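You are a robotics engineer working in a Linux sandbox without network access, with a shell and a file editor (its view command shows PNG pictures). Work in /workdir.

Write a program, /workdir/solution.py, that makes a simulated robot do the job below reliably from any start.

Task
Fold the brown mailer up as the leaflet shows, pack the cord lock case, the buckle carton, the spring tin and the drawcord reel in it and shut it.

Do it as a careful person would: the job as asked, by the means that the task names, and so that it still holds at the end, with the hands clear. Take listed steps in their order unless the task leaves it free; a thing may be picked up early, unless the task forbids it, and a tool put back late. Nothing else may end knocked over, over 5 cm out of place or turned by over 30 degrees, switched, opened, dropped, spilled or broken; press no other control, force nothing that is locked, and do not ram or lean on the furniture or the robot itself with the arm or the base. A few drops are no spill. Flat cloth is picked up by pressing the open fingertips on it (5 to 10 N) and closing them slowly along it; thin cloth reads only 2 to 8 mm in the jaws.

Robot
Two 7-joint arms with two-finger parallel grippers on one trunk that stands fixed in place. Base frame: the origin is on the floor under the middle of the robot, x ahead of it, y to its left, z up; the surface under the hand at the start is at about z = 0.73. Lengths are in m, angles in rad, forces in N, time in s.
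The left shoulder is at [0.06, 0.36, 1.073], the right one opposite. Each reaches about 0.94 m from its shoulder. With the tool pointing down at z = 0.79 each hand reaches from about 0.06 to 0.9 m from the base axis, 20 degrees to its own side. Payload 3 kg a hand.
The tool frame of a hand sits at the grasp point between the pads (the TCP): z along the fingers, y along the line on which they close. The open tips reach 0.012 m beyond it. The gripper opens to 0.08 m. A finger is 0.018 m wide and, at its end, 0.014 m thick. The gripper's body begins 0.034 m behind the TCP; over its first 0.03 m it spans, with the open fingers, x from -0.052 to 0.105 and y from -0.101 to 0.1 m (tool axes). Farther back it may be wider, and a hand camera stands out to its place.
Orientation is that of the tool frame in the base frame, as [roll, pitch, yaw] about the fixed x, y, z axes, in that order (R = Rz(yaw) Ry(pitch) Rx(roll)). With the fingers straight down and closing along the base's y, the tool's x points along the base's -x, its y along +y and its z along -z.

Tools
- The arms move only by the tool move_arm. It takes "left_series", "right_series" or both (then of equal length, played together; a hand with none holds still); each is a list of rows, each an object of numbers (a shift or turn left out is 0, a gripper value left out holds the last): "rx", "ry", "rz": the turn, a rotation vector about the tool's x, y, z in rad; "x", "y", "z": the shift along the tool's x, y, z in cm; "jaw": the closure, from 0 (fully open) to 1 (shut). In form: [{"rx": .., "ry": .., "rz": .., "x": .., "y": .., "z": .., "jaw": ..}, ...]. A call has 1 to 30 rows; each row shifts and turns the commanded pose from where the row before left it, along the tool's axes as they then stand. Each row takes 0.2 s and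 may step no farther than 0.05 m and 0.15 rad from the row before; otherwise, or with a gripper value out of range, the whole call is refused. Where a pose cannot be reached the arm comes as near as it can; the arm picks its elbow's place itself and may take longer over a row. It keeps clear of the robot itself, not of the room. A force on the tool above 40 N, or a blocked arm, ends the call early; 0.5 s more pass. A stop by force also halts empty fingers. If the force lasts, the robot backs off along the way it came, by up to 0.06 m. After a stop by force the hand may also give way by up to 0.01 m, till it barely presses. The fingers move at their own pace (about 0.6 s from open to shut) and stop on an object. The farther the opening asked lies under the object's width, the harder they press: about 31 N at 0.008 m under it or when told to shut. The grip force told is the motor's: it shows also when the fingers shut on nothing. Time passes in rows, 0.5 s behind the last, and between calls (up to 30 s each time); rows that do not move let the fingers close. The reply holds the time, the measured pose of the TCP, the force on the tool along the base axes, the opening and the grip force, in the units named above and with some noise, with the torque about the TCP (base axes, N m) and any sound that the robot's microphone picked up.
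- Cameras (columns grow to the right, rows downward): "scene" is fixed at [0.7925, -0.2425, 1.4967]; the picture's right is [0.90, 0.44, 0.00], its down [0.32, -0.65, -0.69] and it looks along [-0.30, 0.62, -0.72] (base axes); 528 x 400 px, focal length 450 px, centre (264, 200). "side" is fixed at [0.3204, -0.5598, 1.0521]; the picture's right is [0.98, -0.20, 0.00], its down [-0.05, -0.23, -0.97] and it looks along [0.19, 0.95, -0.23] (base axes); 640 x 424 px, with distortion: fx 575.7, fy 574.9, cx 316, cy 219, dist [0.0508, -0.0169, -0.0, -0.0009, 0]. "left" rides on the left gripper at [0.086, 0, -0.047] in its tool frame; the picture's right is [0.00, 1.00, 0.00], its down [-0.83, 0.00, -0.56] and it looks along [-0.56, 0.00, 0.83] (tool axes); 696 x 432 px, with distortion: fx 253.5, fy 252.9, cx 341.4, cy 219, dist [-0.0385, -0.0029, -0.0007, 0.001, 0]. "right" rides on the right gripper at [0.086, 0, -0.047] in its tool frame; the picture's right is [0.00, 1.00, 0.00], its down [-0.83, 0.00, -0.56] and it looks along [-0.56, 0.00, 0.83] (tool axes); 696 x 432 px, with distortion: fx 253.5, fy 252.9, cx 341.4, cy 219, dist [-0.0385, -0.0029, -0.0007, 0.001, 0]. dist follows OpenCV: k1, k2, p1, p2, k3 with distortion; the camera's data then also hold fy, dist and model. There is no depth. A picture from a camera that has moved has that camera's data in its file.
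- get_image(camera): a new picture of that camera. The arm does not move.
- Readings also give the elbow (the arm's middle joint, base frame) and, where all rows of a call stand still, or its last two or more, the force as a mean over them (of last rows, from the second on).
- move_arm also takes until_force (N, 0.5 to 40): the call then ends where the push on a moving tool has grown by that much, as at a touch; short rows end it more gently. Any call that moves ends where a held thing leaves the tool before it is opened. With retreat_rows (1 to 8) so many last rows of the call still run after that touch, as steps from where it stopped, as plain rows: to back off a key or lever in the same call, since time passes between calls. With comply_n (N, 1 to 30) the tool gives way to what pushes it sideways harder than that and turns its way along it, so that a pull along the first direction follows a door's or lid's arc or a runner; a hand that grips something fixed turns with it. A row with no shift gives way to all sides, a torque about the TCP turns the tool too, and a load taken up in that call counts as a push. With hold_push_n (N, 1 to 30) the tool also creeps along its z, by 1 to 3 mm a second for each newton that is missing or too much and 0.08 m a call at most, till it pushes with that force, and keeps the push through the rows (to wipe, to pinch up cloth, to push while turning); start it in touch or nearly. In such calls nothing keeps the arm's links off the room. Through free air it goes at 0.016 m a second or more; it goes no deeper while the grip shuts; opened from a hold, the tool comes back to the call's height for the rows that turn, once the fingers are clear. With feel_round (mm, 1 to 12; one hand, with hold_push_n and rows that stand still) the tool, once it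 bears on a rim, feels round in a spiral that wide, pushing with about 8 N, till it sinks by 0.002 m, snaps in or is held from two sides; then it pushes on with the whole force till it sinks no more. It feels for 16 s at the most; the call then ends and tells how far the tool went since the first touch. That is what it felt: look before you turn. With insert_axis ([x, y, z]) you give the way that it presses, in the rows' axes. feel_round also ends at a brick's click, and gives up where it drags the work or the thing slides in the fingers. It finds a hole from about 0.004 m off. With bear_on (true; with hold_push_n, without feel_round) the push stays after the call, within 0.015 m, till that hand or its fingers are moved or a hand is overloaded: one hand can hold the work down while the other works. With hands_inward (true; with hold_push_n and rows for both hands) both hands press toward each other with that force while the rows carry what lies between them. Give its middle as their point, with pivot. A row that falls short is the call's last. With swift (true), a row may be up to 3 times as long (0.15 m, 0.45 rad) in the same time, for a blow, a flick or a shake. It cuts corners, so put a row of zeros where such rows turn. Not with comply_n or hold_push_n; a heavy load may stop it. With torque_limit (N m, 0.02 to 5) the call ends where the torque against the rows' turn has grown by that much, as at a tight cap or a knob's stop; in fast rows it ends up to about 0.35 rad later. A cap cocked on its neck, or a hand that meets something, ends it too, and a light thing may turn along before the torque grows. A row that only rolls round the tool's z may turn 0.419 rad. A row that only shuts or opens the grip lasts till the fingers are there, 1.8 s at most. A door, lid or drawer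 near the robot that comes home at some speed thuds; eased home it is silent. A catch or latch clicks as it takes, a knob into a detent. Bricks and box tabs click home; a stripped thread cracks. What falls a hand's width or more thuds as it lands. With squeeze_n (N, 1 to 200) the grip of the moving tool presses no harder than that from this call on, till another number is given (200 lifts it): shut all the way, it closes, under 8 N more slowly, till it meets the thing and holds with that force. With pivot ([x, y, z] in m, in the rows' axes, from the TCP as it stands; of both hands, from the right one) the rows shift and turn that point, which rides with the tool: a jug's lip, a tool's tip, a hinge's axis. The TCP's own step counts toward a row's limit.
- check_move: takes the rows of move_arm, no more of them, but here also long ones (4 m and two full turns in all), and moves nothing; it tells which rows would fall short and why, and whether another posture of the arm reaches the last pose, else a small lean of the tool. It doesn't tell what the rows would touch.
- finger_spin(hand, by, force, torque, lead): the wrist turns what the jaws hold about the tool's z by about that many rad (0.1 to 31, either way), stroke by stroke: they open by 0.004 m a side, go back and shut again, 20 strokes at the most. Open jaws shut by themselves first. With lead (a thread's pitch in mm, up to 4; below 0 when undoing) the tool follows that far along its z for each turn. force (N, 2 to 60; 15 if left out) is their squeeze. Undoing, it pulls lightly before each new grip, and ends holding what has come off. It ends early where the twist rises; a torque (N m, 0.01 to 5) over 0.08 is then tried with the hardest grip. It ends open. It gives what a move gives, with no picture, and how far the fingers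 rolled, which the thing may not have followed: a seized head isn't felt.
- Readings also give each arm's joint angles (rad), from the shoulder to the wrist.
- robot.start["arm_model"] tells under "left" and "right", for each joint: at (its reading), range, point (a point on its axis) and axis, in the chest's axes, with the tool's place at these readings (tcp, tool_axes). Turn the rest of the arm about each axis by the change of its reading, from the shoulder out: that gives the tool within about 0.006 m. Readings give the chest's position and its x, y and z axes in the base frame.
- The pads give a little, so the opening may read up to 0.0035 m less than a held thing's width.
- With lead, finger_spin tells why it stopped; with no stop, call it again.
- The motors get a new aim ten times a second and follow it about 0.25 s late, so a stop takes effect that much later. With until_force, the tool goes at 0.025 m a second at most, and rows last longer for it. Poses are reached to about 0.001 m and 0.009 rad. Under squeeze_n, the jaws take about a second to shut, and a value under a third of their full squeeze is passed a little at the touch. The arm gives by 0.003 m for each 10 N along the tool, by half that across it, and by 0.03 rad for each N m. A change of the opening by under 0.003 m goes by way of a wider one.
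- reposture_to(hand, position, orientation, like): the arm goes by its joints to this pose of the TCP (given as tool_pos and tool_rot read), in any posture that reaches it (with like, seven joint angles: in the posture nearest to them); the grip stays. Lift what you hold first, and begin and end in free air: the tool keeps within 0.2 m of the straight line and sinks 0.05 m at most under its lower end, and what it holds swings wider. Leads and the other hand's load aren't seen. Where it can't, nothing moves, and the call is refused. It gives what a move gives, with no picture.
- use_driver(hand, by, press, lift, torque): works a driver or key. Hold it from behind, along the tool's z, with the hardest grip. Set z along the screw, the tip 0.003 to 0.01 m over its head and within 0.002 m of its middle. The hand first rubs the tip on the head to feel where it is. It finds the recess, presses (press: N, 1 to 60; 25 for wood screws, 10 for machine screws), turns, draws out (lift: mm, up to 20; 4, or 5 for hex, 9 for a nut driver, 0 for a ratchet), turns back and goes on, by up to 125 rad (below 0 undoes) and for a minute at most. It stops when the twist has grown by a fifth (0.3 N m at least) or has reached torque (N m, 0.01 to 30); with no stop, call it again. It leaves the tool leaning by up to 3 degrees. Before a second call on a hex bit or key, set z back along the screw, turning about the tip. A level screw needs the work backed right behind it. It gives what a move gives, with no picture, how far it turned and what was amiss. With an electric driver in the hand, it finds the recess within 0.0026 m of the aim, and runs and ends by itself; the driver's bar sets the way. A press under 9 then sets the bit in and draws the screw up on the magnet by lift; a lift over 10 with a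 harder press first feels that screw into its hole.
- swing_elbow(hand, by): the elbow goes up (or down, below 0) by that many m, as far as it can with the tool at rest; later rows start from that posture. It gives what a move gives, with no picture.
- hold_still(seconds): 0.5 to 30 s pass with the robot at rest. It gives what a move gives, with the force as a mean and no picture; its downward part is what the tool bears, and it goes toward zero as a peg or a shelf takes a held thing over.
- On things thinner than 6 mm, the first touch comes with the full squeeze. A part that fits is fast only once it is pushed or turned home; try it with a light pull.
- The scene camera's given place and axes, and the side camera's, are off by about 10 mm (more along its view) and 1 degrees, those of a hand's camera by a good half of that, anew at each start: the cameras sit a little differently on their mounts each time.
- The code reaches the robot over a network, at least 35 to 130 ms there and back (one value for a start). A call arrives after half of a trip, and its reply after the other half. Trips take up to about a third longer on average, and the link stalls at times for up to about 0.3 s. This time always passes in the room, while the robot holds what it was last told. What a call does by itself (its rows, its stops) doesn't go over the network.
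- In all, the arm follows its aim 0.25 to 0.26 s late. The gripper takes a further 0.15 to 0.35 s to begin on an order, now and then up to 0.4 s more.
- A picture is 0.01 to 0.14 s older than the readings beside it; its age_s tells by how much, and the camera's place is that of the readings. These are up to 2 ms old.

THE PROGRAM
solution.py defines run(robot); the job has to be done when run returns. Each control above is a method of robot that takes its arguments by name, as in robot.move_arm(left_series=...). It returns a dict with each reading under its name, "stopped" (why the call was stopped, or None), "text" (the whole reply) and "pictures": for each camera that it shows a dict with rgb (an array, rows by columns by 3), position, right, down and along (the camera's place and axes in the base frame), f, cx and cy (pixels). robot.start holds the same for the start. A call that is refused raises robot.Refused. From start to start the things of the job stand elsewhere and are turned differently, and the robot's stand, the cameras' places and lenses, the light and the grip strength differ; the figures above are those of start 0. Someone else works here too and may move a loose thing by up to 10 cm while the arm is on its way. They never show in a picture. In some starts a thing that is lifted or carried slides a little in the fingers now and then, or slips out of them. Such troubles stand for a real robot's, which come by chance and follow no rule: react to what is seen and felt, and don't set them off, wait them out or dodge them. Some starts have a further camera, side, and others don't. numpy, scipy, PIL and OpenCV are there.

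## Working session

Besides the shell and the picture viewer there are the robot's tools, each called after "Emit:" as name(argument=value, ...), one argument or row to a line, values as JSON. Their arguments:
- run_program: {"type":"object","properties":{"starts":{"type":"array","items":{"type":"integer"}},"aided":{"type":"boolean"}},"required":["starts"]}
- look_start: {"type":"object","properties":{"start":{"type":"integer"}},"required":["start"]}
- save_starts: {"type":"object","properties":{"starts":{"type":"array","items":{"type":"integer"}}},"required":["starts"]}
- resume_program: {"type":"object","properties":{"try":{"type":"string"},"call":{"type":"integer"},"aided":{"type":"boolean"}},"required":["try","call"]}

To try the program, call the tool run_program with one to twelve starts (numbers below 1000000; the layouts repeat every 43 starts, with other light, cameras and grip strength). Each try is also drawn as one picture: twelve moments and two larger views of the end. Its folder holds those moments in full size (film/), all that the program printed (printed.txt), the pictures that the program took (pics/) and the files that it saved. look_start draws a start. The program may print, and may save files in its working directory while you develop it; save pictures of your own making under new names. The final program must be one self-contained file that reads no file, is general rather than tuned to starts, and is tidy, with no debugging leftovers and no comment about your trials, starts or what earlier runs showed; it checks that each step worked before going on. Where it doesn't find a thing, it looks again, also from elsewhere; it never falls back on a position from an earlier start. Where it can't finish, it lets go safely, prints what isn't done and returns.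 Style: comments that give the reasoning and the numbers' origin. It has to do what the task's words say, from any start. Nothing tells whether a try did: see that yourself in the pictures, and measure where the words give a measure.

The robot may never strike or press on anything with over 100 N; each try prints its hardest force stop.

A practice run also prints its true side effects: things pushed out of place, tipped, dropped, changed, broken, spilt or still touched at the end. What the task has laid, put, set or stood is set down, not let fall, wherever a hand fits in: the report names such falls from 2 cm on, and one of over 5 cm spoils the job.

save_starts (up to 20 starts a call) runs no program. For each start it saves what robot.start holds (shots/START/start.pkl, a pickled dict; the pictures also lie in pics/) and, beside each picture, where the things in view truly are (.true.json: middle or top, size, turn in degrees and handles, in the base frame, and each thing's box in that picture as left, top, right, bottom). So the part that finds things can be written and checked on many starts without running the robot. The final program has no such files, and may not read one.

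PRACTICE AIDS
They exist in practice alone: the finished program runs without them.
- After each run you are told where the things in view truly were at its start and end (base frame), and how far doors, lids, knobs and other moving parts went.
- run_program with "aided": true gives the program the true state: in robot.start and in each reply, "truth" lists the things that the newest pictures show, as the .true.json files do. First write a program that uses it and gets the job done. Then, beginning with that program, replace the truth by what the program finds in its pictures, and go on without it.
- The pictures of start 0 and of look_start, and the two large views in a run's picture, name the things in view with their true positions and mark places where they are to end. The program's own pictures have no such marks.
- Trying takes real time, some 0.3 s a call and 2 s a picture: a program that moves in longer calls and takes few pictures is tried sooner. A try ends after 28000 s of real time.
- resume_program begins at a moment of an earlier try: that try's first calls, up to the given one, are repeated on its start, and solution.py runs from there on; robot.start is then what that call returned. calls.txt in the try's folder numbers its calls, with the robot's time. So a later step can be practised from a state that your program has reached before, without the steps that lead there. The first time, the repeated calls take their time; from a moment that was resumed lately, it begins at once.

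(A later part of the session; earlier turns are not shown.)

```bash
cd /workdir; cat src/d_arm.py; cat dev/build.sh; ls dev
```

```text
# ---------------------------------------------------------------- the arms

OTHER = {'left': 'right', 'right': 'left'}
SIDE = {'left': -1, 'right': 1}  # the side of the mailer that each hand works on
TIP = 12.2  # the fingertips reach this far beyond the TCP; they are 18 wide and 13.5 thick

# The hand as balls in the tool frame (x, y, z, radius): body, camera, wrist and, last, three for the fingers.
HAND = np.array([(0, y, z, r) for y in (-78, -40, 0, 40, 78) for z, r in ((-54, 26), (-78, 31))]
                + [(94, 0, -59, 22), (60, 0, -78, 12), (-40, 0, -60, 22), (0, -68, -122, 30), (0, 90, -100, 20)]
                + [(0, 0, -125, 48), (0, 0, -170, 50), (0, 0, -215, 55), (0, 0, -250, 50)]
                + [(0, 0, -8, 22), (0, -45, -12, 22), (0, 45, -12, 22)], float)
# The balls on the arm: three on its column, two on its shoulder, then upper arm, elbow, forearm and wrist.
LINK_RADII = vec(85, 72, 72, 72, 72, 70, 70, 85, 80, 65, 60, 55, 55, 45, 45, 60)
UPPER_ARM, WRIST, FLANGE, FINGERS = 5, 11, 16, -3  # where these parts begin among an arm's balls


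def hand_balls(p, R):
    return p[:, None] + HAND[:, :3] @ R.transpose(0, 2, 1), HAND[:, 3]


def some(balls, first, end):
    return balls[0][:, first:end], balls[1][first:end]


def damped_step(Jt, error):
    return (Jt @ np.linalg.solve(Jt.transpose(0, 2, 1) @ Jt + 4e-4 * np.eye(6), error[:, :, None]))[:, :, 0]


class Arm:
    """One arm's kinematics in the base frame, for many postures (rows of joint angles) at once."""

    def __init__(self, model, chest, chest_axes):
        C = np.array(chest_axes).T
        self.zero = np.array(model['at'])
        self.low, self.high = np.array(model['range']).T
        self.points, self.tcp = ((np.array(model[key]) @ C.T + chest) * 1000 for key in ('point', 'tcp'))
        self.axes = np.array([unit(C @ axis) for axis in model['axis']])
        self.tool = Rotation.from_matrix(C @ np.array(model['tool_axes']).T).as_matrix()
        self.skew = np.array([np.cross(np.eye(3), axis) for axis in self.axes])

    def forward(self, q):
        """The tool's position and axes, and each joint's point and axis."""
        angles = (q - self.zero)[:, :, None, None]
        turns = np.eye(3) + np.sin(angles) * self.skew + (1 - np.cos(angles)) * (self.skew @ self.skew)
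        R, t, points, directions = np.broadcast_to(np.eye(3), (len(q), 3, 3)), np.zeros((len(q), 3)), [], []
        for i in range(7):
            points.append(R @ self.points[i] + t)
            directions.append(R @ self.axes[i])
            R = R @ turns[:, i]
            t = points[-1] - R @ self.points[i]
        return R @ self.tcp + t, R @ self.tool, np.stack(points, 1), np.stack(directions, 1)

    def solve(self, q, p, R, rounds=4):
        """Damped least squares toward the pose; returns the postures and how far each stays off (mm)."""
        for k in range(rounds + 1):
            at, turned, points, directions = self.forward(q)
            error = np.hstack([(p - at) / 1000, Rotation.from_matrix(R @ turned.transpose(0, 2, 1)).as_rotvec()])
            if k == rounds or np.abs(error).max() < 2e-4:
                break
            Jt = np.concatenate([np.cross(directions, (at[:, None] - points) / 1000), directions], 2)
            change = damped_step(Jt, error)
            # A joint at the end of its range is left out, so that the others make up for it.
            stuck = np.where(change > 0, q >= self.high, q <= self.low)
            if stuck.any():
                change = damped_step(Jt * ~stuck[:, :, None], error)
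            q = np.clip(q + change / np.maximum(1, 2 * np.abs(change).max(1, keepdims=True)), self.low, self.high)
        return q, 1000 * np.linalg.norm(error[:, :3], axis=1) + 100 * np.linalg.norm(error[:, 3:], axis=1)

    def postures(self, p, R):
        """Different postures that reach the pose, from seeds with the elbow swung round and the wrist turned."""
        x, y, _ = p - self.points[0]
        bearing = np.arctan2(y, x) * self.axes[0][2]
        seeds = [[bearing + swing, 0.3, -0.8 * swing, 2.0, 0, 0.8, wrist]
                 for swing in np.arange(-1.6, 1.7, 0.4) for wrist in (-2.9, -0.8, 1.3)]
        q, error = self.solve(np.clip(seeds, self.low, self.high), p, R, 25)
        kept = []
        for posture in q[error < 0.5]:
            if all(np.abs(posture - other).max() > 0.15 for other in kept):
                kept.append(posture)
        return np.array(kept).reshape(-1, 7)

    def balls(self, q):
        """The arm's links, from the shoulder on, and the hand."""
        p, R, points, directions = self.forward(q.reshape(-1, 7))
        shoulder, elbow, wrist = points[:, 1], points[:, 3], points[:, 5]
        forearm = directions[:, 4] * np.sign(np.sum(directions[:, 4] * (wrist - elbow), 1))[:, None]
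        links = [shoulder - below * Z for below in (290, 200, 110)] + [shoulder + s * directions[:, 1] for s in (-65, 65)]
        links += [(shoulder + points[:, 2]) / 2, points[:, 2], elbow + 45 * directions[:, 3], elbow - 45 * directions[:, 3],
                  wrist - 280 * forearm, wrist - 200 * forearm]
        links += [wrist - back * forearm + aside * directions[:, 5] for back in (0, 100) for aside in (-55, 55)] + [wrist]
        centres, radii = hand_balls(p, R)
        return np.concatenate([np.stack(links, 1), centres], 1), np.r_[LINK_RADII, radii]

    def own_clearance(self, balls):
        """The least distance from the trunk, of the links from the table and of the hand from the shoulder."""
        centres, radii = balls
        trunk = np.hypot(centres[:, :, 0] + 30, centres[:, :, 1]) - 40 - radii
        table = centres[:, :, 2] - TABLE - 20 - radii
        shoulder = np.linalg.norm(centres - vec(*self.points[0, :2], 1000), axis=2) - 90 - radii
        return np.hstack([trunk[:, UPPER_ARM:], table[:, UPPER_ARM:FLANGE], shoulder[:, WRIST:]]).min(1)


UNREACHABLE = 100  # the cost of a way that no posture can follow


def passed(start, goal):
    """The postures that a swing passes, for each row of starts and goals."""
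    return start[:, None] + (goal - start)[:, None] * np.linspace(0.08, 0.92, 11)[:, None]


class Hands:
    """Moves the hands along waypoints, which are given in each hand's own frame of work."""

    def __init__(self, robot):
        self.robot, self.reply = robot, robot.start
        start = robot.start
        self.arm = {hand: Arm(start['arm_model'][hand], start['chest position'], start['chest axes']) for hand in OTHER}
        # Rows are steps from the commanded pose, so that pose is kept track of.
        self.aim = {hand: self.measured(hand) for hand in OTHER}
        self.came_from = dict(self.aim)  # where the last swing ended: a way out if the hand is held up
        self.frame = {hand: (np.eye(3), TABLE * Z) for hand in OTHER}
        self.room = None
        self.high = 200  # the height at which the hands travel
        self.clicks = 0
        self.shunned = {hand: [] for hand in OTHER}  # postures in which the arm was held up

    # ---- readings

    def measured(self, hand):
        return (np.array(self.reply[hand + '_tool_pos']) * 1000,
                Rotation.from_euler('xyz', self.reply[hand + '_tool_rot']).as_matrix())

    def joints(self, hand):
        return np.array([self.reply[hand + '_joint angles']])

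    def balls(self, hand):
        return self.arm[hand].balls(self.joints(hand))

    def width(self, hand):
        return self.reply[hand + '_width'] * 1000

    def force(self, hand):
        return self.frame[hand][0].T @ self.reply[hand + '_ft_force']

    def to_base(self, hand, waypoint):
        R, t = self.frame[hand]
        return t + R @ waypoint[0], R @ waypoint[1]

    def to_frame(self, hand, pose):
        R, t = self.frame[hand]
        return R.T @ (pose[0] - t), R.T @ pose[1]

    def pose(self, hand):
        return self.to_frame(hand, self.aim[hand])

    def short(self, hand):
        """How far the hand is held back from its commanded place."""
        return self.to_frame(hand, self.measured(hand))[0] - self.pose(hand)[0]

    def set_frame(self, hand, place):
        self.frame[hand] = rot(Z, place['yaw']), vec(place['x'], place['y'], TABLE)

    # ---- straight moves

    def rows(self, ways, step, turn):
        """For each row: the number of the waypoint it leads to, each hand's row, and where the hands then are."""
        rows, at = [], {hand: self.aim[hand] for hand in ways}
        for number, waypoints in enumerate(zip(*ways.values())):
            goals = [self.to_base(hand, waypoint) for hand, waypoint in zip(ways, waypoints)]
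            count = max(len(between(at[hand], goal, step, turn)) for hand, goal in zip(ways, goals))
            for poses in zip(*[between(at[hand], goal, step, turn, count) for hand, goal in zip(ways, goals)]):
                row = {}
                for hand, waypoint, pose in zip(ways, waypoints, poses):
                    (p, R), at[hand] = at[hand], pose
                    values = np.r_[R.T @ (pose[0] - p) / 10, Rotation.from_matrix(R.T @ pose[1]).as_rotvec()]
                    row[hand] = dict(zip(('x', 'y', 'z', 'rx', 'ry', 'rz'), values.tolist()))
                    if len(waypoint) > 2 and waypoint[2] is not None:
                        row[hand]['jaw'] = float(np.clip(1 - waypoint[2] / 80, 0, 1))
                rows.append((number, row, dict(at)))
        return rows

    def together(self, ways, step=45, turn=0.145, again=2, **options):
        """Moves each given hand along its way, at most step mm and turn rad to a row."""
        rows = self.rows(ways, step, turn)
        for first in range(0, len(rows), 30):
            part = rows[first:first + 30]
            if 'left' in ways and self.room:
                self.keep_elbow_off_wall([at['left'] for _, _, at in part])
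            self.reply = self.robot.move_arm(**{hand + '_series': [row[hand] for _, row, _ in part] for hand in ways},
                                             **options)
            self.clicks += self.reply['text'].count('click')
            self.aim.update(part[-1][2])
            if self.reply['stopped']:
                return self.after_stop(ways, part, step, turn, again, options)
        for hand in ways:
            if np.linalg.norm(self.short(hand)) > 14:
                self.take_aim(ways)
                self.shun([hand])
                raise Trouble(f'the {hand} hand fell short')

    def keep_elbow_off_wall(self, poses):
        """The elbow drifts as the hand moves. Where it would meet the wall, it is first swung up and away."""
        for _ in range(6):
            series = [self.joints('left')]
            for pose in poses:
                series.append(self.arm['left'].solve(series[-1], *pose)[0])
            clearance = self.room.clearance(some(self.arm['left'].balls(np.vstack(series)), UPPER_ARM, WRIST))
            if clearance.min() > min(3, clearance[0] - 1):
                return
            self.reply = self.robot.swing_elbow(hand='left', by=0.012)
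        self.shun(['left'])
        raise Trouble('the left elbow would meet the wall')

    def shun(self, hands):
        for hand in hands:
            self.shunned[hand].append(self.joints(hand))

    def take_aim(self, hands):
        self.aim.update({hand: self.measured(hand) for hand in hands})

    def after_stop(self, ways, part, step, turn, again, options):
        """A stop sets the commanded poses to where the hands are. A jolt passes, so the move is taken up again."""
        why, meant = self.reply['stopped'], dict(self.aim)
        self.take_aim(OTHER)
        if 'blocked' in why:
            self.shun(ways)
        # Card that gives way in the jaws is reported as having left them.
        passing = 'force' in why or ('left the tool' in why and all(self.width(hand) > 1.5 for hand in ways))
        if not (again and passing):
            raise Trouble(why)
        row = re.search(r'row (\d+)', why)
        number = min(part[:int(row[1])] if row else part,
                     key=lambda row: sum(np.linalg.norm(row[2][hand][0] - self.aim[hand][0]) for hand in ways))[0]
        for hand in set(OTHER) - set(ways):
            if np.linalg.norm(meant[hand][0] - self.aim[hand][0]) > 3:
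                self.go(hand, [self.to_frame(hand, meant[hand])], step=4, again=0)
        self.together({hand: way[number:] for hand, way in ways.items()}, step, turn, again - 1, **options)

    def go(self, hand, way, **options):
        self.together({hand: way}, **options)

    def grip(self, hand, opening, squeeze=200):
        self.go(hand, [(*self.pose(hand), opening)], squeeze_n=squeeze)

    def shift(self, hand, *shifts, **options):
        p, R = self.pose(hand)
        self.go(hand, [(p + shift, R) for shift in np.cumsum(shifts, axis=0)], **options)

    def rise(self, hand):
        """Straight up, and upright once it is clear: leaning, the wrist might come too near the shoulder."""
        p, R = self.pose(hand)
        if p[2] < self.high - 1:
            try:
                self.go(hand, [(vec(p[0], p[1], min(p[2] + 45, self.high)), R), self.over((p, R))])
            except Trouble:
                self.go(hand, [self.to_frame(hand, self.came_from[hand])])

    def wait(self, seconds):
        self.reply = self.robot.hold_still(seconds=seconds)

    # ---- choosing postures
    # Straight moves keep the posture that they begin in, so each way begins with a swing to the
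    # posture that follows it best: clear of the joints' limits, the room and the other arm.

    def over(self, waypoint):
        return vec(*waypoint[0][:2], max(self.high, waypoint[0][2])), upright(waypoint[1])

    def crowding(self, hand, q, others):
        """The cost of coming near anything, for each series of postures."""
        balls = self.arm[hand].balls(q)
        cost = np.maximum(0, 20 - self.arm[hand].own_clearance(balls)) ** 2 / 60
        if self.room:
            # The robot keeps clear of itself, but not of the room.
            clearance = self.room.clearance(some(balls, UPPER_ARM, FINGERS))
            cost += np.maximum(0, 25 - clearance) ** 2 / 60 + UNREACHABLE * (clearance < -5)
        if others:
            # It stops at a gap of 5 mm or less between these balls.
            apart = gap(balls, others)
            cost += np.maximum(0, 40 - apart) ** 2 / 200 + np.maximum(0, 14 - apart)
        return cost.reshape(len(q), -1).max(1)

    def plan(self, hand, way, others=None, leave_room=None):
        """The best series of postures for the way, beginning and ending above it, and its cost.

        others: balls to keep clear of all the way; leave_room: balls that the other arm sweeps afterward.
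        """
        arm, at = self.arm[hand], self.to_base(hand, self.over(way[0]))
        series = [arm.postures(*at)]
        if not len(series[0]):
            return None, np.inf
        cost = np.zeros(len(series[0]))
        ends = []
        for waypoint in [*way, backed_off(way[-1]), self.over(backed_off(way[-1]))]:
            for at in between(at, self.to_base(hand, waypoint), 60, 0.25):
                q, error = arm.solve(series[-1], *at)
                cost = np.maximum(cost, np.where(error > 1, UNREACHABLE + error, 0))
                series.append(q)
            ends.append(len(series) - 1)
        q, now = np.stack(series, 1), self.joints(hand)
        slack = np.minimum(q - arm.low, arm.high - q).min(1)
        cost += 200 * (np.maximum(0, 0.25 - slack) ** 2).sum(1)
        # A joint that jumps tells of a singular pose; the arm itself tends to keep its third joint near 0.
        cost += 20 * np.maximum(0, np.abs(np.diff(q, axis=1)).max((1, 2)) - 0.45) + 2 * np.abs(q[:, :, 2]).mean(1)
        # With the wrist straight, the elbow has to swing to turn the hand, and it is hard to tell how far.
        cost += 20 * np.maximum(0, 0.3 - np.abs(q[:, :, 5]).min(1))
        cost += 10 * sum(np.abs(q - bad).max(2).min(1) < 0.3 for bad in self.shunned[hand])
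        # A crowded swing to the start counts for little, since a detour can be taken.
        cost += 0.2 * np.abs(q[:, 0] - now).max(1) + np.minimum(4, self.crowding(hand, passed(now, q[:, 0]), others))
        cost += self.crowding(hand, q, others)
        if leave_room:
            cost += self.crowding(hand, q[:, ends[-3], None], leave_room)
        return q[np.argmin(cost)], cost.min()

    def detour(self, hand, goal, others):
        """The postures to swing through: the goal, and before it one raised or turned aside if that gives more room."""
        arm, now, goal = self.arm[hand], self.joints(hand), goal[None]
        direct = self.crowding(hand, passed(now, goal), others)[0]
        if direct < 1.5:
            return goal
        vias = [now[0] + share * (goal - now)[0] + vec(turn, -lift, 0, bend, 0, 0, 0) for share in (0, 0.5, 1)
                for turn in (-0.7, 0, 0.7) for lift in (0, 0.4, 0.8) for bend in (-0.5, 0, 0.4)]
        vias = np.clip(vias, arm.low + 0.1, arm.high - 0.1)
        q = np.hstack([passed(now, vias), vias[:, None], passed(vias, goal)])
        lowest = arm.forward(q.reshape(-1, 7))[0][:, 2].reshape(len(q), -1).min(1) - TABLE
        cost = 1 + self.crowding(hand, q, others) + np.maximum(0, self.high - 30 - lowest)
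        if min(direct, cost.min()) > UNREACHABLE:
            raise Trouble(f'the {hand} arm has no room to swing')
        return goal if direct < cost.min() else np.vstack([vias[np.argmin(cost)], goal])

    def swing(self, hand, way, leave_room=None):
        """Brings the hand above the way's start."""
        self.rise(hand)
        others = self.balls(OTHER[hand])
        series, cost = self.plan(hand, way, others, leave_room)
        if cost > UNREACHABLE:
            raise Trouble(f'the {hand} arm cannot reach')
        postures = self.detour(hand, series[0], others)
        for q, p, R in zip(postures, *self.arm[hand].forward(postures)[:2]):
            self.reply = self.robot.reposture_to(hand=hand, position=(p / 1000).tolist(), like=q.tolist(),
                                                 orientation=Rotation.from_matrix(R).as_euler('xyz').tolist())
            self.aim[hand] = self.came_from[hand] = p, R
            if self.reply['stopped']:
                self.take_aim(OTHER)
                raise Trouble(self.reply['stopped'])

    def sweep(self, hand, way):
        """The balls that the arm would sweep along the way."""
        q, _ = self.plan(hand, way)
        return None if q is None else self.arm[hand].balls(q)
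#!/bin/bash
# [SLOW="{'expr':(chunk,[cams])}"] build.sh final | LAST AID ATTEMPTS [run step]
cd /workdir
if [ "$1" = final ]; then cat src/[a-z]_*.py > solution.py; else
python3 - "$@" <<'P'
import sys,glob,os,pickle
a=sys.argv[1:]; t=open('dev/tail.py').read()
for k,v in dict(LAST=a[0],AID=a[1],ATTEMPTS=a[2],RESUME=repr((a[3],int(a[4]))) if len(a)>3 else 'None',SLOW=os.environ.get('SLOW','{}'),EXTRA=open(os.environ['EXTRA']).read() if 'EXTRA' in os.environ else '').items(): t=t.replace(f'__{k}__',v)
open('solution.py','w').write(''.join(open(f).read() for f in sorted(glob.glob('src/[a-z]_*.py')))+t)
if len(a)>3:
    L=pickle.load(open(f'runs/{a[3]}/log.pkl','rb')); n=len(open(f'runs/{a[3]}/calls.txt').read().strip().split('\n'))
    last=int([l for l in open(f'runs/{a[3]}/dbg.txt') if '=== end' in l][-1].split(']')[0][1:]); n=int(open(f'runs/{a[3]}/calls.txt').read().strip().split('\n')[-1].split()[0])
    print('resume at call',n-last+L['marks'][int(a[4])]['n'])
P
fi
python3 -m py_compile solution.py
all.sh
build.sh
costmap.py
data.py
e1.py
e2.py
e3.py
e4.py
e5.py
e6.py
e7.py
e8.py
e9.py
ed.py
exp_ik.py
geo.py
ikfit.py
kin.py
lay.py
lib0.py
lib1.py
lib2.py
lib3.py
lib4.py
mk.sh
mk3.sh
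mk4.sh
mk43.py
mock.py
mock2.py
mock3.py
mont.py
o1.py
ov.sh
p.sh
p1.py
p2.py
p3.py
paths.py
rect.py
relook.py
rowsof.py
st.py
t1.py
t2.py
t3.py
t4.py
t5.py
t6.py
t7.py
tail.py
v1.py
v2.py
v3.py
v4.py
v5.py
v6.py
v7.py
x_drag.py
```

```bash
cd /workdir; cat src/a_geo.py; cat src/f_items.py
```

```text
import re

import cv2
import numpy as np
from scipy.spatial.transform import Rotation

# ---------------------------------------------------------------- geometry
# Lengths are in mm and angles in degrees; only the robot's calls use m and rad.
# A pose is (position, rotation matrix); a waypoint may add the jaws' opening.

X, Y, Z = np.eye(3)
TABLE = 730.0


class Trouble(Exception):
    """A step's check failed; the step is let go of and tried again."""


def vec(*parts):
    return np.array(parts, float)


def sin(angle):
    return np.sin(np.radians(angle))


def cos(angle):
    return np.cos(np.radians(angle))


def wrap(angle):
    return (angle + 180) % 360 - 180


def unit(v):
    return np.asarray(v, float) / np.linalg.norm(v)


def rot(axis, angle):
    x, y, z = unit(axis)
    k = np.array([[0, -z, y], [z, 0, -x], [-y, x, 0]])
    return np.eye(3) + sin(angle) * k + (1 - cos(angle)) * k @ k


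def axes(along, closing):
    """Tool axes from the way the fingers point and the line on which they close."""
    z = unit(along)
    y = unit(closing - z * (closing @ z))
    return np.column_stack([np.cross(y, z), y, z])


def down(camera):
    """Fingers straight down, with the hand's camera on the given side."""
    return axes(-Z, np.cross(-Z, camera))


def lean(toward, angle):
    """Tips the top of the hand toward a level direction."""
    return rot(np.cross(Z, toward), angle)


def upright(R):
    """R, turned the shortest way till the fingers point down, but by 45 degrees at most."""
    axis = np.cross(R[:, 2], -Z)
    size = np.linalg.norm(axis)
    return R if size < 1e-6 else rot(axis, min(45, np.degrees(np.arctan2(size, -R[2, 2])))) @ R


def between(a, b, step, turn, least=1):
    """Evenly spaced poses after a, up to b, at most step mm and turn rad apart."""
    (p, R), (q, Q) = a[:2], b[:2]
    spin = Rotation.from_matrix(R.T @ Q).as_rotvec()
    n = max(least, int(np.ceil(max(np.linalg.norm(q - p) / step, np.linalg.norm(spin) / turn) - 1e-6)))
    return [(p + (q - p) * i / n, R @ Rotation.from_rotvec(spin * i / n).as_matrix()) for i in range(1, n + 1)]


def moved(waypoint, x=0, y=0, z=0):
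    return (waypoint[0] + vec(x, y, z), *waypoint[1:])


def backed_off(waypoint):
    """60 mm back along the fingers, and a little higher."""
    p, R = waypoint[:2]
    return p + 10 * Z - 60 * R[:, 2], R


def on_side(side, way):
    """Waypoints written for the mailer's right side (+1), mirrored for its left (-1)."""
    S = np.diag([side, 1.0, 1.0])
    return [(S @ w[0], S @ w[1] @ np.diag([1.0, side, 1.0]), *w[2:]) for w in way]


def touching(point, R, spot, opening=None):
    """The waypoint at which the hand's own `spot` (tool axes) lies at `point`."""
    return point - R @ vec(*spot), R, opening


def gap(balls, others):
    """The least distance to the other balls, for each set of balls; balls are (centres, radii)."""
    (centres, radii), (places, sizes) = balls, others
    places = places.reshape(-1, 3)
    squares = (centres ** 2).sum(2)[:, :, None] + (places ** 2).sum(1) - 2 * centres @ places.T
    return (np.sqrt(np.maximum(squares, 0)) - radii[:, None] - np.resize(sizes, len(places))).min((1, 2))


# ---------------------------------------------------------------- the mailer
# Mailer frame: origin under the middle of the base, x along the base's long side,
# y toward the lid. The outline was measured in pictures of the flat blank; the card
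# is 3 mm thick and its creases lie in its middle plane.

HALF_CARD = 1.5


def both_halves(half):
    return half + [(-x, y) for x, y in reversed(half)]


def panel_table():
    """name: (panel it hangs on, way out from its crease, crease's distance, flat outline)."""
    panels = {
        'base': (None, -Y, -55.5, both_halves([(93.4, -55.5), (93.4, 55.5)])),
        'front': ('base', -Y, 55.5, both_halves([(0, -102.5), (8, -106), (11, -113), (90, -113), (90, -55.5)])),
        'back': ('base', Y, 55.5, both_halves([(90, 55.5), (90, 113.5)])),
        'lid': ('back', Y, 113.5, both_halves([(82, 113.5), (82, 221.1)])),
        'tuck': ('lid', Y, 221.1, both_halves([(76.7, 221.1), (76.7, 253), (73, 263), (65, 270.5), (55, 272.5)])),
    }
    ear = [(90, 58.5), (140, 58.5), (140, 96), (116, 110), (90, 110.7)]
    inner = [(158.1, 52.3), (213, 49.7), (213, 42), (216, 37), (216, 21), (213, 15)]
    wing = [(82, 115), (100, 124), (110, 133), (120, 146), (130, 163), (130, 197.5), (82, 214.7)]
    for name, s in (('left', -1), ('right', 1)):
        for part, parent, crease, outline in (
                ('front ear', 'front', 90, [(x, -y) for x, y in ear]),
                ('back ear', 'back', 90, ear),
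                ('outer wall', 'base', 93.4, [(93.4, -56.5), (151.3, -56.5), (151.3, 56.5), (93.4, 56.5)]),
                ('wall top', name + ' outer wall', 151.3, [(151.3, -53), (158.1, -53), (158.1, 53), (151.3, 53)]),
                ('inner wall', name + ' wall top', 158.1, inner + [(x, -y) for x, y in reversed(inner)]),
                ('wing', 'lid', 82, wing)):
            panels[f'{name} {part}'] = (parent, s * X, crease, [(s * x, y) for x, y in outline])
    return panels


PANELS = panel_table()


def placed(state):
    """Each panel's rotation and shift from the flat blank to the base frame.

    A state holds the mailer's 'x', 'y' and 'yaw', and the angle of each crease that is bent.
    The base's own angle is how far the lid's weight has rocked it back, about the back crease.
    """
    frames = {None: (rot(Z, state['yaw']), vec(state['x'], state['y'], TABLE))}
    for name, (parent, out, crease, _) in PANELS.items():
        R, t = frames[parent]
        if state.get(name):
            bend, hinge = rot(np.cross(out, Z), state[name]), crease * out + HALF_CARD * Z
            R, t = R @ bend, t + R @ (hinge - bend @ hinge)
        frames[name] = R, t
    del frames[None]
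    return frames


def panel_points(spacing=None):
    """Each panel's corners, or points along its edges, on both faces of the card."""
    points = {}
    for name, (*_, outline) in PANELS.items():
        a = np.array(outline, float)
        if spacing:
            edges = zip(a, np.roll(a, -1, 0))
            a = np.array([p + (q - p) * (i + 0.5) / n for p, q in edges
                          for n in [int(np.linalg.norm(q - p) / spacing)] for i in range(n)])
        points[name] = np.vstack([np.c_[a, np.full(len(a), z)] for z in (0, 2 * HALF_CARD)])
    return points


def in_room(points, state):
    """Points given for each panel, as one array in the base frame."""
    return np.vstack([points[name] @ R.T + t for name, (R, t) in placed(state).items()])


# ---------------------------------------------------------------- handling the items
# The left hand does this, since the items lie on its side. A grasp is given in the item's
# frame (x along its length) as the tool's axes and the width that the jaws will read.

GRASP_HEIGHT = 11 + TIP  # the fingertips reach halfway down an item
CARRY_HEIGHT = 45 + TIP  # it is carried 12 mm above the others, so that it has not far to fall


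def grasp_pose(item, grasp, height):
    """A leaning hand aims its fingertips at the item, not its TCP."""
    R = rot(Z, item['yaw']) @ grasp[0]
    return vec(item['x'] - 18 * R[0, 2], item['y'] - 18 * R[1, 2], TABLE + height), R


def at_item(bot, item, grasp, height):
    """The waypoint, in the left hand's frame of work, that has this grasp over the item."""
    return bot.to_frame('left', grasp_pose(item, grasp, height))


def reach_of(name):
    length, width, _ = ITEMS[name]
    return length / 2 if is_round(name) else np.hypot(length, width) / 2


def outline_of(name, item):
    length, width, _ = ITEMS[name]
    angles = np.arange(0, 360, 15)
    ring = np.column_stack([cos(angles), sin(angles), 0 * angles])
    ring = ring if is_round(name) else ring / np.abs(ring).max(1, keepdims=True)
    return (ring * vec(length, width, 0) / 2) @ rot(Z, item['yaw']).T + vec(item['x'], item['y'], TABLE + 20)


def grasp_margin(bot, name, grasp):
    """How much room the hand has at this grasp: from the wall, the leaflet, the mailer, the other items
    and the end of its reach (the wrist, 215 mm behind the TCP, gets 790 mm from the shoulder)."""
    p, R = grasp_pose(bot.items[name], grasp, GRASP_HEIGHT)
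    body = some(hand_balls(p[None], R[None]), 0, FINGERS)
    around = np.vstack([outline_of(other, place) for other, place in bot.items.items() if other != name]
                       + [in_room(EDGE_POINTS, bot.state)])
    margin = min(bot.room.clearance(body)[0], gap(body, (around, vec(0)))[0],
                 765 - np.hypot(*(p - 215 * R[:, 2] - bot.arm['left'].points[0])[:2]))
    x, y, _ = np.abs((around - p) @ upright(R)).T
    # The fingers stand 8 mm off the item and are 13.5 mm thick; 5 mm from them is as good as 10 from a wall.
    return min(margin, 5 + np.maximum(x - 9, y - grasp[1] / 2 - 21.5).min())


def plain_grasps(name):
    """Upright, across the length: the way the item goes into the mailer."""
    return [(down(rot(Z, turn) @ Y), ITEMS[name][0]) for turn in range(0, 360, 30 if is_round(name) else 180)]


def awkward_grasps(name):
    """Also across the width, askew (the jaws turn the item straight) and leaning."""
    length, width, _ = ITEMS[name]
    turns = range(0, 360, 15) if is_round(name) else [t + d for t in range(0, 360, 90) for d in (0, -15, 15)]
    return [(rot(Z, turn) @ lean(Y, tilt) @ down(Y), length if abs(cos(turn)) > 0.7 else width)
            for turn in turns for tilt in (0, -15, 15, -30, 28)]


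def pick(bot, name, grasps, onward):
    """Takes the item with the grasp that suits both it and the way onward(grasp); returns that grasp."""
    def way(grasp):
        item = bot.items[name]
        clear = {**item, 'x': min(item['x'], 740), 'y': min(item['y'], bot.room.wall - 130)}  # where the hand can turn
        return [at_item(bot, place, grasp, z) for place, z in
                ((clear, 150), (item, 130), (item, GRASP_HEIGHT), (item, CARRY_HEIGHT), (clear, CARRY_HEIGHT))] + onward(grasp)

    def effort(grasp):
        return max(0, 15 - grasp_margin(bot, name, grasp)) + 4 * np.linalg.norm(grasp[0][:2, 2])

    bot.release('left')
    for _ in range(3):
        grasp = min(sorted(grasps, key=effort)[:6], key=lambda grasp: effort(grasp) + bot.plan('left', way(grasp))[1])
        bot.clear_for('left', way(grasp))
        bot.swing('left', way(grasp))
        bot.go('left', [(*w, min(80, grasp[1] + 16)) for w in way(grasp)[:2]])
        # A last look from close by, since someone may have moved it.
        was = bot.items[name]
        if not bot.spot(name, [bot.shot('left')], (was['x'] - 110, was['x'] + 110, was['y'] - 110, was['y'] + 110)):
            del bot.items[name]
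            raise Trouble(f'the {name} is no longer there')
        item = bot.items[name]
        item['yaw'] = was['yaw'] + wrap(2 * (item['yaw'] - was['yaw'])) / 2
        if near(was, item, 15, 15):
            break
    else:
        raise Trouble(f'the {name} does not stay put')
    above, low, *lifted = way(grasp)[1:5]
    bot.go('left', [above, moved(low, z=30)])
    bot.go('left', [low], step=8, again=0)
    bot.grip('left', 0)
    if abs(bot.width('left') - grasp[1]) > 6:
        raise Trouble(f'the {name} is not in the jaws')
    bot.go('left', lifted, step=18)
    return grasp


def still_held(bot, name, grasp):
    if abs(bot.width('left') - grasp[1]) > 6:
        raise Trouble(f'the {name} has slipped out')


def swept_by_blank(bot):
    """Level points that the blank passes over on its way to the place of work."""
    if bot.state.get('back', 0) > 40:
        return in_room(EDGE_POINTS, bot.state)[:, :2]
    places = carry_places(bot.state, bot.first_place) + carry_places(bot.first_place, bot.place)
    points = [in_room(EDGE_POINTS, place)[::6, :2] for place in places]
    # The camera of the hand that holds the lid down comes low beside it.
    return np.vstack(points + [vec(bot.first_place['x'] + 165, bot.first_place['y'] + 190)])


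def badly_placed(bot, name, swept):
    item = bot.items[name]
    return (np.hypot(*(swept - (item['x'], item['y'])).T).min() < reach_of(name) + 8
            or max(grasp_margin(bot, name, grasp) for grasp in plain_grasps(name)) < 8)


def free_spot(bot, name, swept):
    """A place with room all round, where the item can lie with its length ahead."""
    def worth(spot):
        others = [distance(spot, item) for other, item in bot.items.items() if other != name]
        clear = np.hypot(*(swept - (spot['x'], spot['y'])).T).min()
        return min(others + [115, 2 * clear]) - 0.03 * distance(spot, bot.items[name])

    room = bot.room
    return max(({'x': x, 'y': y, 'yaw': 0} for x in np.arange(max(room.edge + 50, 380), 760, 15)
                for y in np.arange(bot.place['y'] + 200, room.wall - 124, 15)
                if x < room.foot(y + vec(-50, 0, 50)).min() - 100), key=worth)


def shift_item(bot, name, swept):
    """Sets the item down in a free place."""
    spot = free_spot(bot, name, swept)

    def onward(grasp):
        item = bot.items[name]
        ahead = np.degrees(np.arctan2(grasp[0][1, 1], grasp[0][0, 1]))
        askew = wrap(4 * ahead) / 4
        yaw = item['yaw'] + wrap(2 * (-(ahead if is_round(name) else askew) - item['yaw'])) / 2
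        return [at_item(bot, {**spot, 'yaw': yaw}, grasp, z) for z in (CARRY_HEIGHT, GRASP_HEIGHT + 1)]

    bot.set_frame('left', ROOM)
    grasp = pick(bot, name, awkward_grasps(name), onward)
    way = onward(grasp)
    bot.go('left', way[:-1], step=35)
    bot.go('left', way[-1:], step=9, again=0)
    still_held(bot, name, grasp)
    bot.grip('left', min(80, grasp[1] + 14))
    bot.rise('left')
    bot.items[name] = spot


def find_missing(bot, names):
    for name in names:
        if name not in bot.items:
            bot.search(name)


def make_room(bot):
    """Moves the items that lie where the blank is to go, or where they are hard to grasp."""
    find_missing(bot, ITEMS)
    swept = swept_by_blank(bot)
    for name in ITEMS:
        if badly_placed(bot, name, swept):
            shift_item(bot, name, swept)


# Two rows, seen from the front wall. The upright lid keeps the hand from the back row, so an item for it is set
# down in the middle and pushed. name: where it is set down, and the fingers' x, y and opening as they push it.
PACKING = {'spring tin': ((33, -4), [(33, -38, 14), (33, -32, 14), (47, -3, 14)]),
           'cord lock case': ((-22, -6), [(-22, -41, 20), (-22, -3, 20)]),
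           'buckle carton': ((23, -23), [(-26, -23, 0), (-5, -23, 0)]),
           'drawcord reel': ((-33, -23), [])}


def fingers(x, y, z, opening=None):
    """Upright in the mailer, closing along its length; z is the fingertips' height."""
    return vec(x, y, z + TIP), down(-Y), opening


def put_in(bot, name, x, y):
    def onward(grasp):
        # Round the lid's left wing, then over the wall (61 mm) in front of the lid.
        p, R = at_item(bot, bot.items[name], grasp, CARRY_HEIGHT)
        return [(vec(-270, np.clip(p[1], -60, 120), p[2]), R), fingers(-270, -22, 45), fingers(-160, -22, 45),
                fingers(-160, -22, 85), fingers(x, -22, 85), fingers(x, y, 66), fingers(x, y, 30), fingers(x, y, 18)]

    bring(bot, bot.place)
    find_missing(bot, [name])
    if max(grasp_margin(bot, name, grasp) for grasp in plain_grasps(name)) < 3:
        shift_item(bot, name, swept_by_blank(bot))
    bot.set_frame('left', bot.state)
    grasp = pick(bot, name, plain_grasps(name), onward)
    way = onward(grasp)
    del bot.items[name]
    bot.go('left', way[:-2], step=35)
    # The hand's body clears the walls by 3 mm with the fingertips at 18; the item is then 4 mm above the base.
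    bot.go('left', way[-2:], step=9, again=0)
    still_held(bot, name, grasp)
    bot.grip('left', grasp[1] + 6)
    bot.packed.append(name)


def pack(bot, name):
    (x, y), pushes = PACKING[name]
    if name in bot.packed:
        bot.approach('left', [fingers(x, -22, 90)])
    else:
        put_in(bot, name, x, y)
    # The fingertips pass over the item at 32 and push it at 18.
    way = [fingers(x, y, 32)]
    if pushes:
        way += [fingers(*pushes[0][:2], 32, pushes[0][2])] * 3 + [fingers(*p[:2], 18, p[2]) for p in pushes]
    bot.go('left', way, step=12)
    p, R = bot.pose('left')
    bot.go('left', [(p + vec(0, -3, 15), R), (vec(p[0], -22, 90), R), (vec(p[0], -30, bot.high), R)])
    bot.look(['left'])
```

```bash
cd /workdir; cat dev/p.sh dev/tail.py; ls runs | tail -60 | tr '\n' ' '; dev/p.sh 057_start8 20 50
```

```text
#!/bin/bash
# p.sh run from to : compact log (no joints, no stale angles)
sed -n "/^\[$2\]/,/^\[$3\]/p" /workdir/runs/$1*/dbg.txt | sed -E 's/ q \[.*//; s/ [A-Za-z]+=-?[0-9]+\?//g; s/ +/ /g; s/\[ /[/g'


# ================= DEV ONLY =================
import pickle, time, json, os, sys, linecache
SLOW = __SLOW__
np.set_printoptions(precision=1, suppress=True, linewidth=200)
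LAST = __LAST__
RESUME = __RESUME__
AID = __AID__
TN = {'front wall': 'front', 'back wall': 'back', 'tuck flap': 'tuck', 'left lid wing': 'left wing', 'right lid wing': 'right wing'}
AB = {'base': 'R', 'front': 'F', 'back': 'B', 'lid': 'L', 'tuck': 'T'}
for s_ in ('left', 'right'):
    for a_, b_ in (('outer wall', 'O'), ('wall top', 'P'), ('inner wall', 'I'), ('front ear', 'fe'), ('back ear', 'be'), ('wing', 'W')): AB[s_ + ' ' + a_] = s_[0] + b_
DBG = []
def dbg(*a): DBG.append(' '.join(map(str, a)))
_print = print
print = dbg
class Count:
    def __init__(s, robot): s._r = robot; s.n = 0; s.Refused = robot.Refused; s.start = robot.start; s.T = {}; s.fresh = set(); s.note(robot.start); s.clock = 0
    def note(s, r):
        t = r.get('truth') or []; t = t['things'] if isinstance(t, dict) else t
        s.T.update({x['name']: x for x in t}); s.fresh = {x['name'] for x in t}; s.clock = float((re.search(r'(?:clock|time)\D{0,4}([\d.]+)', r.get('text', '')) or [0, s.__dict__.get('clock', 0)])[1])
    def __getattr__(s, name):
        def call(**kw):
            s.n += 1; r = getattr(s._r, name)(**kw); s.note(r)
            notes = [l for l in r['text'].split('\n') if l and not l.startswith(('clock', 'left_', 'right_', 'chest', 'left joints allow', 'right joints allow', 'stopped', 'stops so far', 'picture'))]
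            if notes and name != 'get_image': dbg(f'[{s.n}] NOTE', notes)
            if r.get('stopped'): dbg(f'[{s.n}] STOP', r['stopped'][:150])
            return r
        return call
    def true(s):
        m = s.T.get('brown mailer')
        if not m: return None
        st = {'x': m['centre'][0] * 1000, 'y': m['centre'][1] * 1000, 'yaw': m['yaw'], 'base': m['tilt']}
        for n, t in s.T.items():
            k = TN.get(n[13:], n[13:])
            if 'now' in t and k in AB: st[k] = t['now']
        return st
_Bot = Bot
class Bot(_Bot):
    def say(s, *a): dbg(f'[{s.robot.n}]', *a)
    def angles(s, hand):
        t = s.robot.true()
        if not t: return ''
        m = s.robot.T['brown mailer']; R, o = s.frame[hand]; d = R.T @ (np.array(m['centre']) * 1000 - o)
        return ' '.join(f"{AB[k]}={v:.0f}{'' if any(TN.get(n[13:], n[13:]) == k for n in s.robot.fresh) else '?'}" for k, v in t.items() if k in AB and k != 'base' and abs(v) > 2.5) + f" M({d[0]:.0f},{d[1]:.0f},{d[2]:.0f}) y{wrap(m['yaw'] - np.degrees(np.arctan2(R[1, 0], R[0, 0]))):.0f} t{m['tilt']}"
    def together(s, ways, *a, **kw):
        f = sys._getframe(1)
        while f.f_code.co_name in ('go', 'grip', 'shift', 'rise', 'together'): f = f.f_back
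        src = linecache.getline('solution.py', f.f_lineno).strip(); n = len(next(iter(ways.values())))
        for key, (chunk, cams) in SLOW.items():
            if not kw.pop('whole', 0) and n > chunk and eval(key, {'fn': f.f_code.co_name, 'src': src, 'n': n, **f.f_locals}):
                for i in range(0, n, chunk):
                    s.together({h: w[i:i + chunk] for h, w in ways.items()}, *a, **kw)
                    for c in cams: s.robot.get_image(camera=c); s.say("      pic", s.angles("left"))
                return
        try: super().together(ways, *a, **kw)
        finally:
            for h in ways: s.say('   ', f'{f.f_code.co_name}:{f.f_lineno}', h[0], np.round(s.pose(h)[0]).astype(int), 'e', s.short(h), 'F', s.force(h), 'w', round(s.width(h), 1), '|', s.angles(h), 'q', np.array2string(s.joints(h)[0], precision=2))
    def swing(s, hand, way, leave_room=None):
        s.lastplan = None
        try: super().swing(hand, way, leave_room)
        except Exception: s.say('   swing FAILED', hand, s.lastplan and s.lastplan[1], s.joints(hand)); raise
        q, c = s.lastplan
        s.say('   swing', hand[0], f'cost {c:.1f}', q[0], '' if np.abs(q[0] - s.joints(hand)[0]).max() < 0.15 else f'DIFFERS {s.joints(hand)[0]}')
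    def plan(s, *a):
        s.lastplan = super().plan(*a); return s.lastplan
    def shot(s, hand, picture=None):
        picture = s.robot.get_image(camera=hand)['pictures'][hand]
        s.taken.append(dict(n=s.robot.n, hand=hand, reply={k: v for k, v in s.reply.items() if k.startswith(('left', 'right'))}, true=s.robot.true(), things={k: v for k, v in s.robot.T.items() if k in ITEMS}))
        return super().shot(hand, picture)
    def report(s, t, share, prior, doubt, hands):
        e = {k: wrap(s.state.get(k, 0) - t.get(k, 0)) if k not in 'xy' else s.state[k] - t[k] for k in s.state}
        d = rot(Z, -t['yaw']) @ vec(e['x'], e['y'], 0)
        s.say('LOOK', ''.join(h[0] for h in hands), f"{share:.2f} err({d[0]:.1f},{d[1]:.1f}) {e['yaw']:.1f}", ' '.join(f'{AB[k]}{s.state[k]:.0f}({e[k]:+.0f})' for k in e if k in AB and (abs(e[k]) > 2.5 or k in doubt)))
        return e, d
    def look(s, hands, doubt=None):
        prior = dict(s.state); t0 = time.time(); fail = None
        try: super().look(hands, doubt)
        except Trouble as e: fail = e
        t = s.robot.true(); s.looks.append(dict(n=s.robot.n, count=len(hands), prior=prior, doubt=doubt or {}, got=dict(s.state), share=SHARE[0]))
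        if t:
            e, d = s.report(t, SHARE[0], prior, doubt or {}, hands)
            if AID and (fail or np.abs(d).max() > 4 or abs(e['yaw']) > 2.5 or any(abs(e[k]) > 12 and not ('ear' in k and min(s.state[k], t.get(k, 0)) > 55) for k in (doubt or {}))):
                s.say('!!! AIDED', fail); fail = None; s.expect({k: v for k, v in t.items() if k in 'x y yaw' or k in (doubt or {})})
                for h in hands: s.set_frame(h, s.state)
        else: s.say('LOOK', f'{SHARE[0]:.2f}', {AB.get(k, k): round(v) for k, v in s.state.items()})
        if fail: raise fail
    def spot(s, name, shots, area):
        ok = super().spot(name, shots, area); t = s.robot.T.get(name)
        if ok and t: i = s.items[name]; s.say('SPOT', name, f"({i['x']:.0f},{i['y']:.0f}) err({i['x'] - t['centre'][0] * 1000:.1f},{i['y'] - t['centre'][1] * 1000:.1f}) {0 if is_round(name) else wrap(2 * (i['yaw'] - t['yaw'])) / 2:.0f} score {i['score']:.2f}")
        else: s.say('SPOT', name, ok and s.items[name])
        return ok
SHARE = [0]; _fit = fit_mailer
def fit_mailer(*a):
    r = _fit(*a); SHARE[0] = r[1]; return r
KEEP = ('shunned', 'came_from', 'aim', 'frame', 'room', 'high', 'mount', 'state', 'items', 'holding', 'packed', 'settled', 'first_place', 'place')
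def run(robot):
    t0 = time.time(); r = Count(robot); first = 0
    if RESUME:
        log = pickle.load(open(f'/workdir/runs/{RESUME[0]}/log.pkl', 'rb')); first = RESUME[1]
        r.start = {**robot.start, **log['model']}
    bot = Bot(r); bot.taken = []; bot.looks = []; marks = {}
    if RESUME:
        m = log['marks'][first]; room = Room.__new__(Room); room.__dict__ = m['room']; m['room'] = room; r.T = {**m.pop('T'), **r.T}; m.pop('n'); bot.__dict__.update(m)
    try:
        for number, (name, step) in list(enumerate(STEPS))[first:LAST + 1]:
            bot.say(f'=== {number} {name} t={r.clock:.0f} real {time.time() - t0:.0f}')
            if number: marks[number] = pickle.loads(pickle.dumps({**{k: getattr(bot, k) for k in KEEP}, 'room': bot.room.__dict__, 'T': r.T, 'n': r.n}))
            if not achieve(bot, name, step): print('Not done:', name); break
            if number == 0:
                bot.say('room', bot.room.edge, bot.room.wall, bot.room.foot(bot.place['y']), bot.first_place, bot.place, bot.mount)
                if r.true(): bot.report(r.true(), 0, {}, {}, '')
        else:
            if LAST + 1 < len(STEPS): marks[LAST + 1] = pickle.loads(pickle.dumps({**{k: getattr(bot, k) for k in KEEP}, 'room': bot.room.__dict__, 'T': r.T, 'n': r.n}))
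    finally:
        bot.say(f'=== end t={r.clock:.0f} real {time.time() - t0:.0f}', bot.angles('left'))
        open('dbg.txt', 'w').write('\n'.join(DBG) + '\n'); _print(DBG[-1][:60])
        pickle.dump(dict(marks=marks, taken=bot.taken, looks=bot.looks, mount=bot.mount, model={k: r.start[k] for k in ('arm_model', 'chest position', 'chest axes')}), open('log.pkl', 'wb'))
ATTEMPTS = __ATTEMPTS__

__EXTRA__
023_start0 024_start0 025_start0 026_start0 027_start0 028_start0 029_start0 029_start10 030_start0 031_start0 032_start0 033_start0 034_start0 035_start0 036_start0 037_start0 038_start0 039_start0 040_start0 041_start0 042_start0 043_start0 044_start0 045_start0 046_start0 047_start0 048_start0 049_start0 050_start0 051_start0 052_start1 052_start3 053_start1 053_start10 053_start14 053_start18 053_start22 053_start3 053_start4 053_start8 054_start3 055_start8 056_start10 056_start18 056_start20 056_start26 056_start4 056_start8 057_start1 057_start10 057_start15 057_start18 057_start20 057_start27 057_start3 057_start36 057_start39 057_start4 057_start41 057_start8 
```

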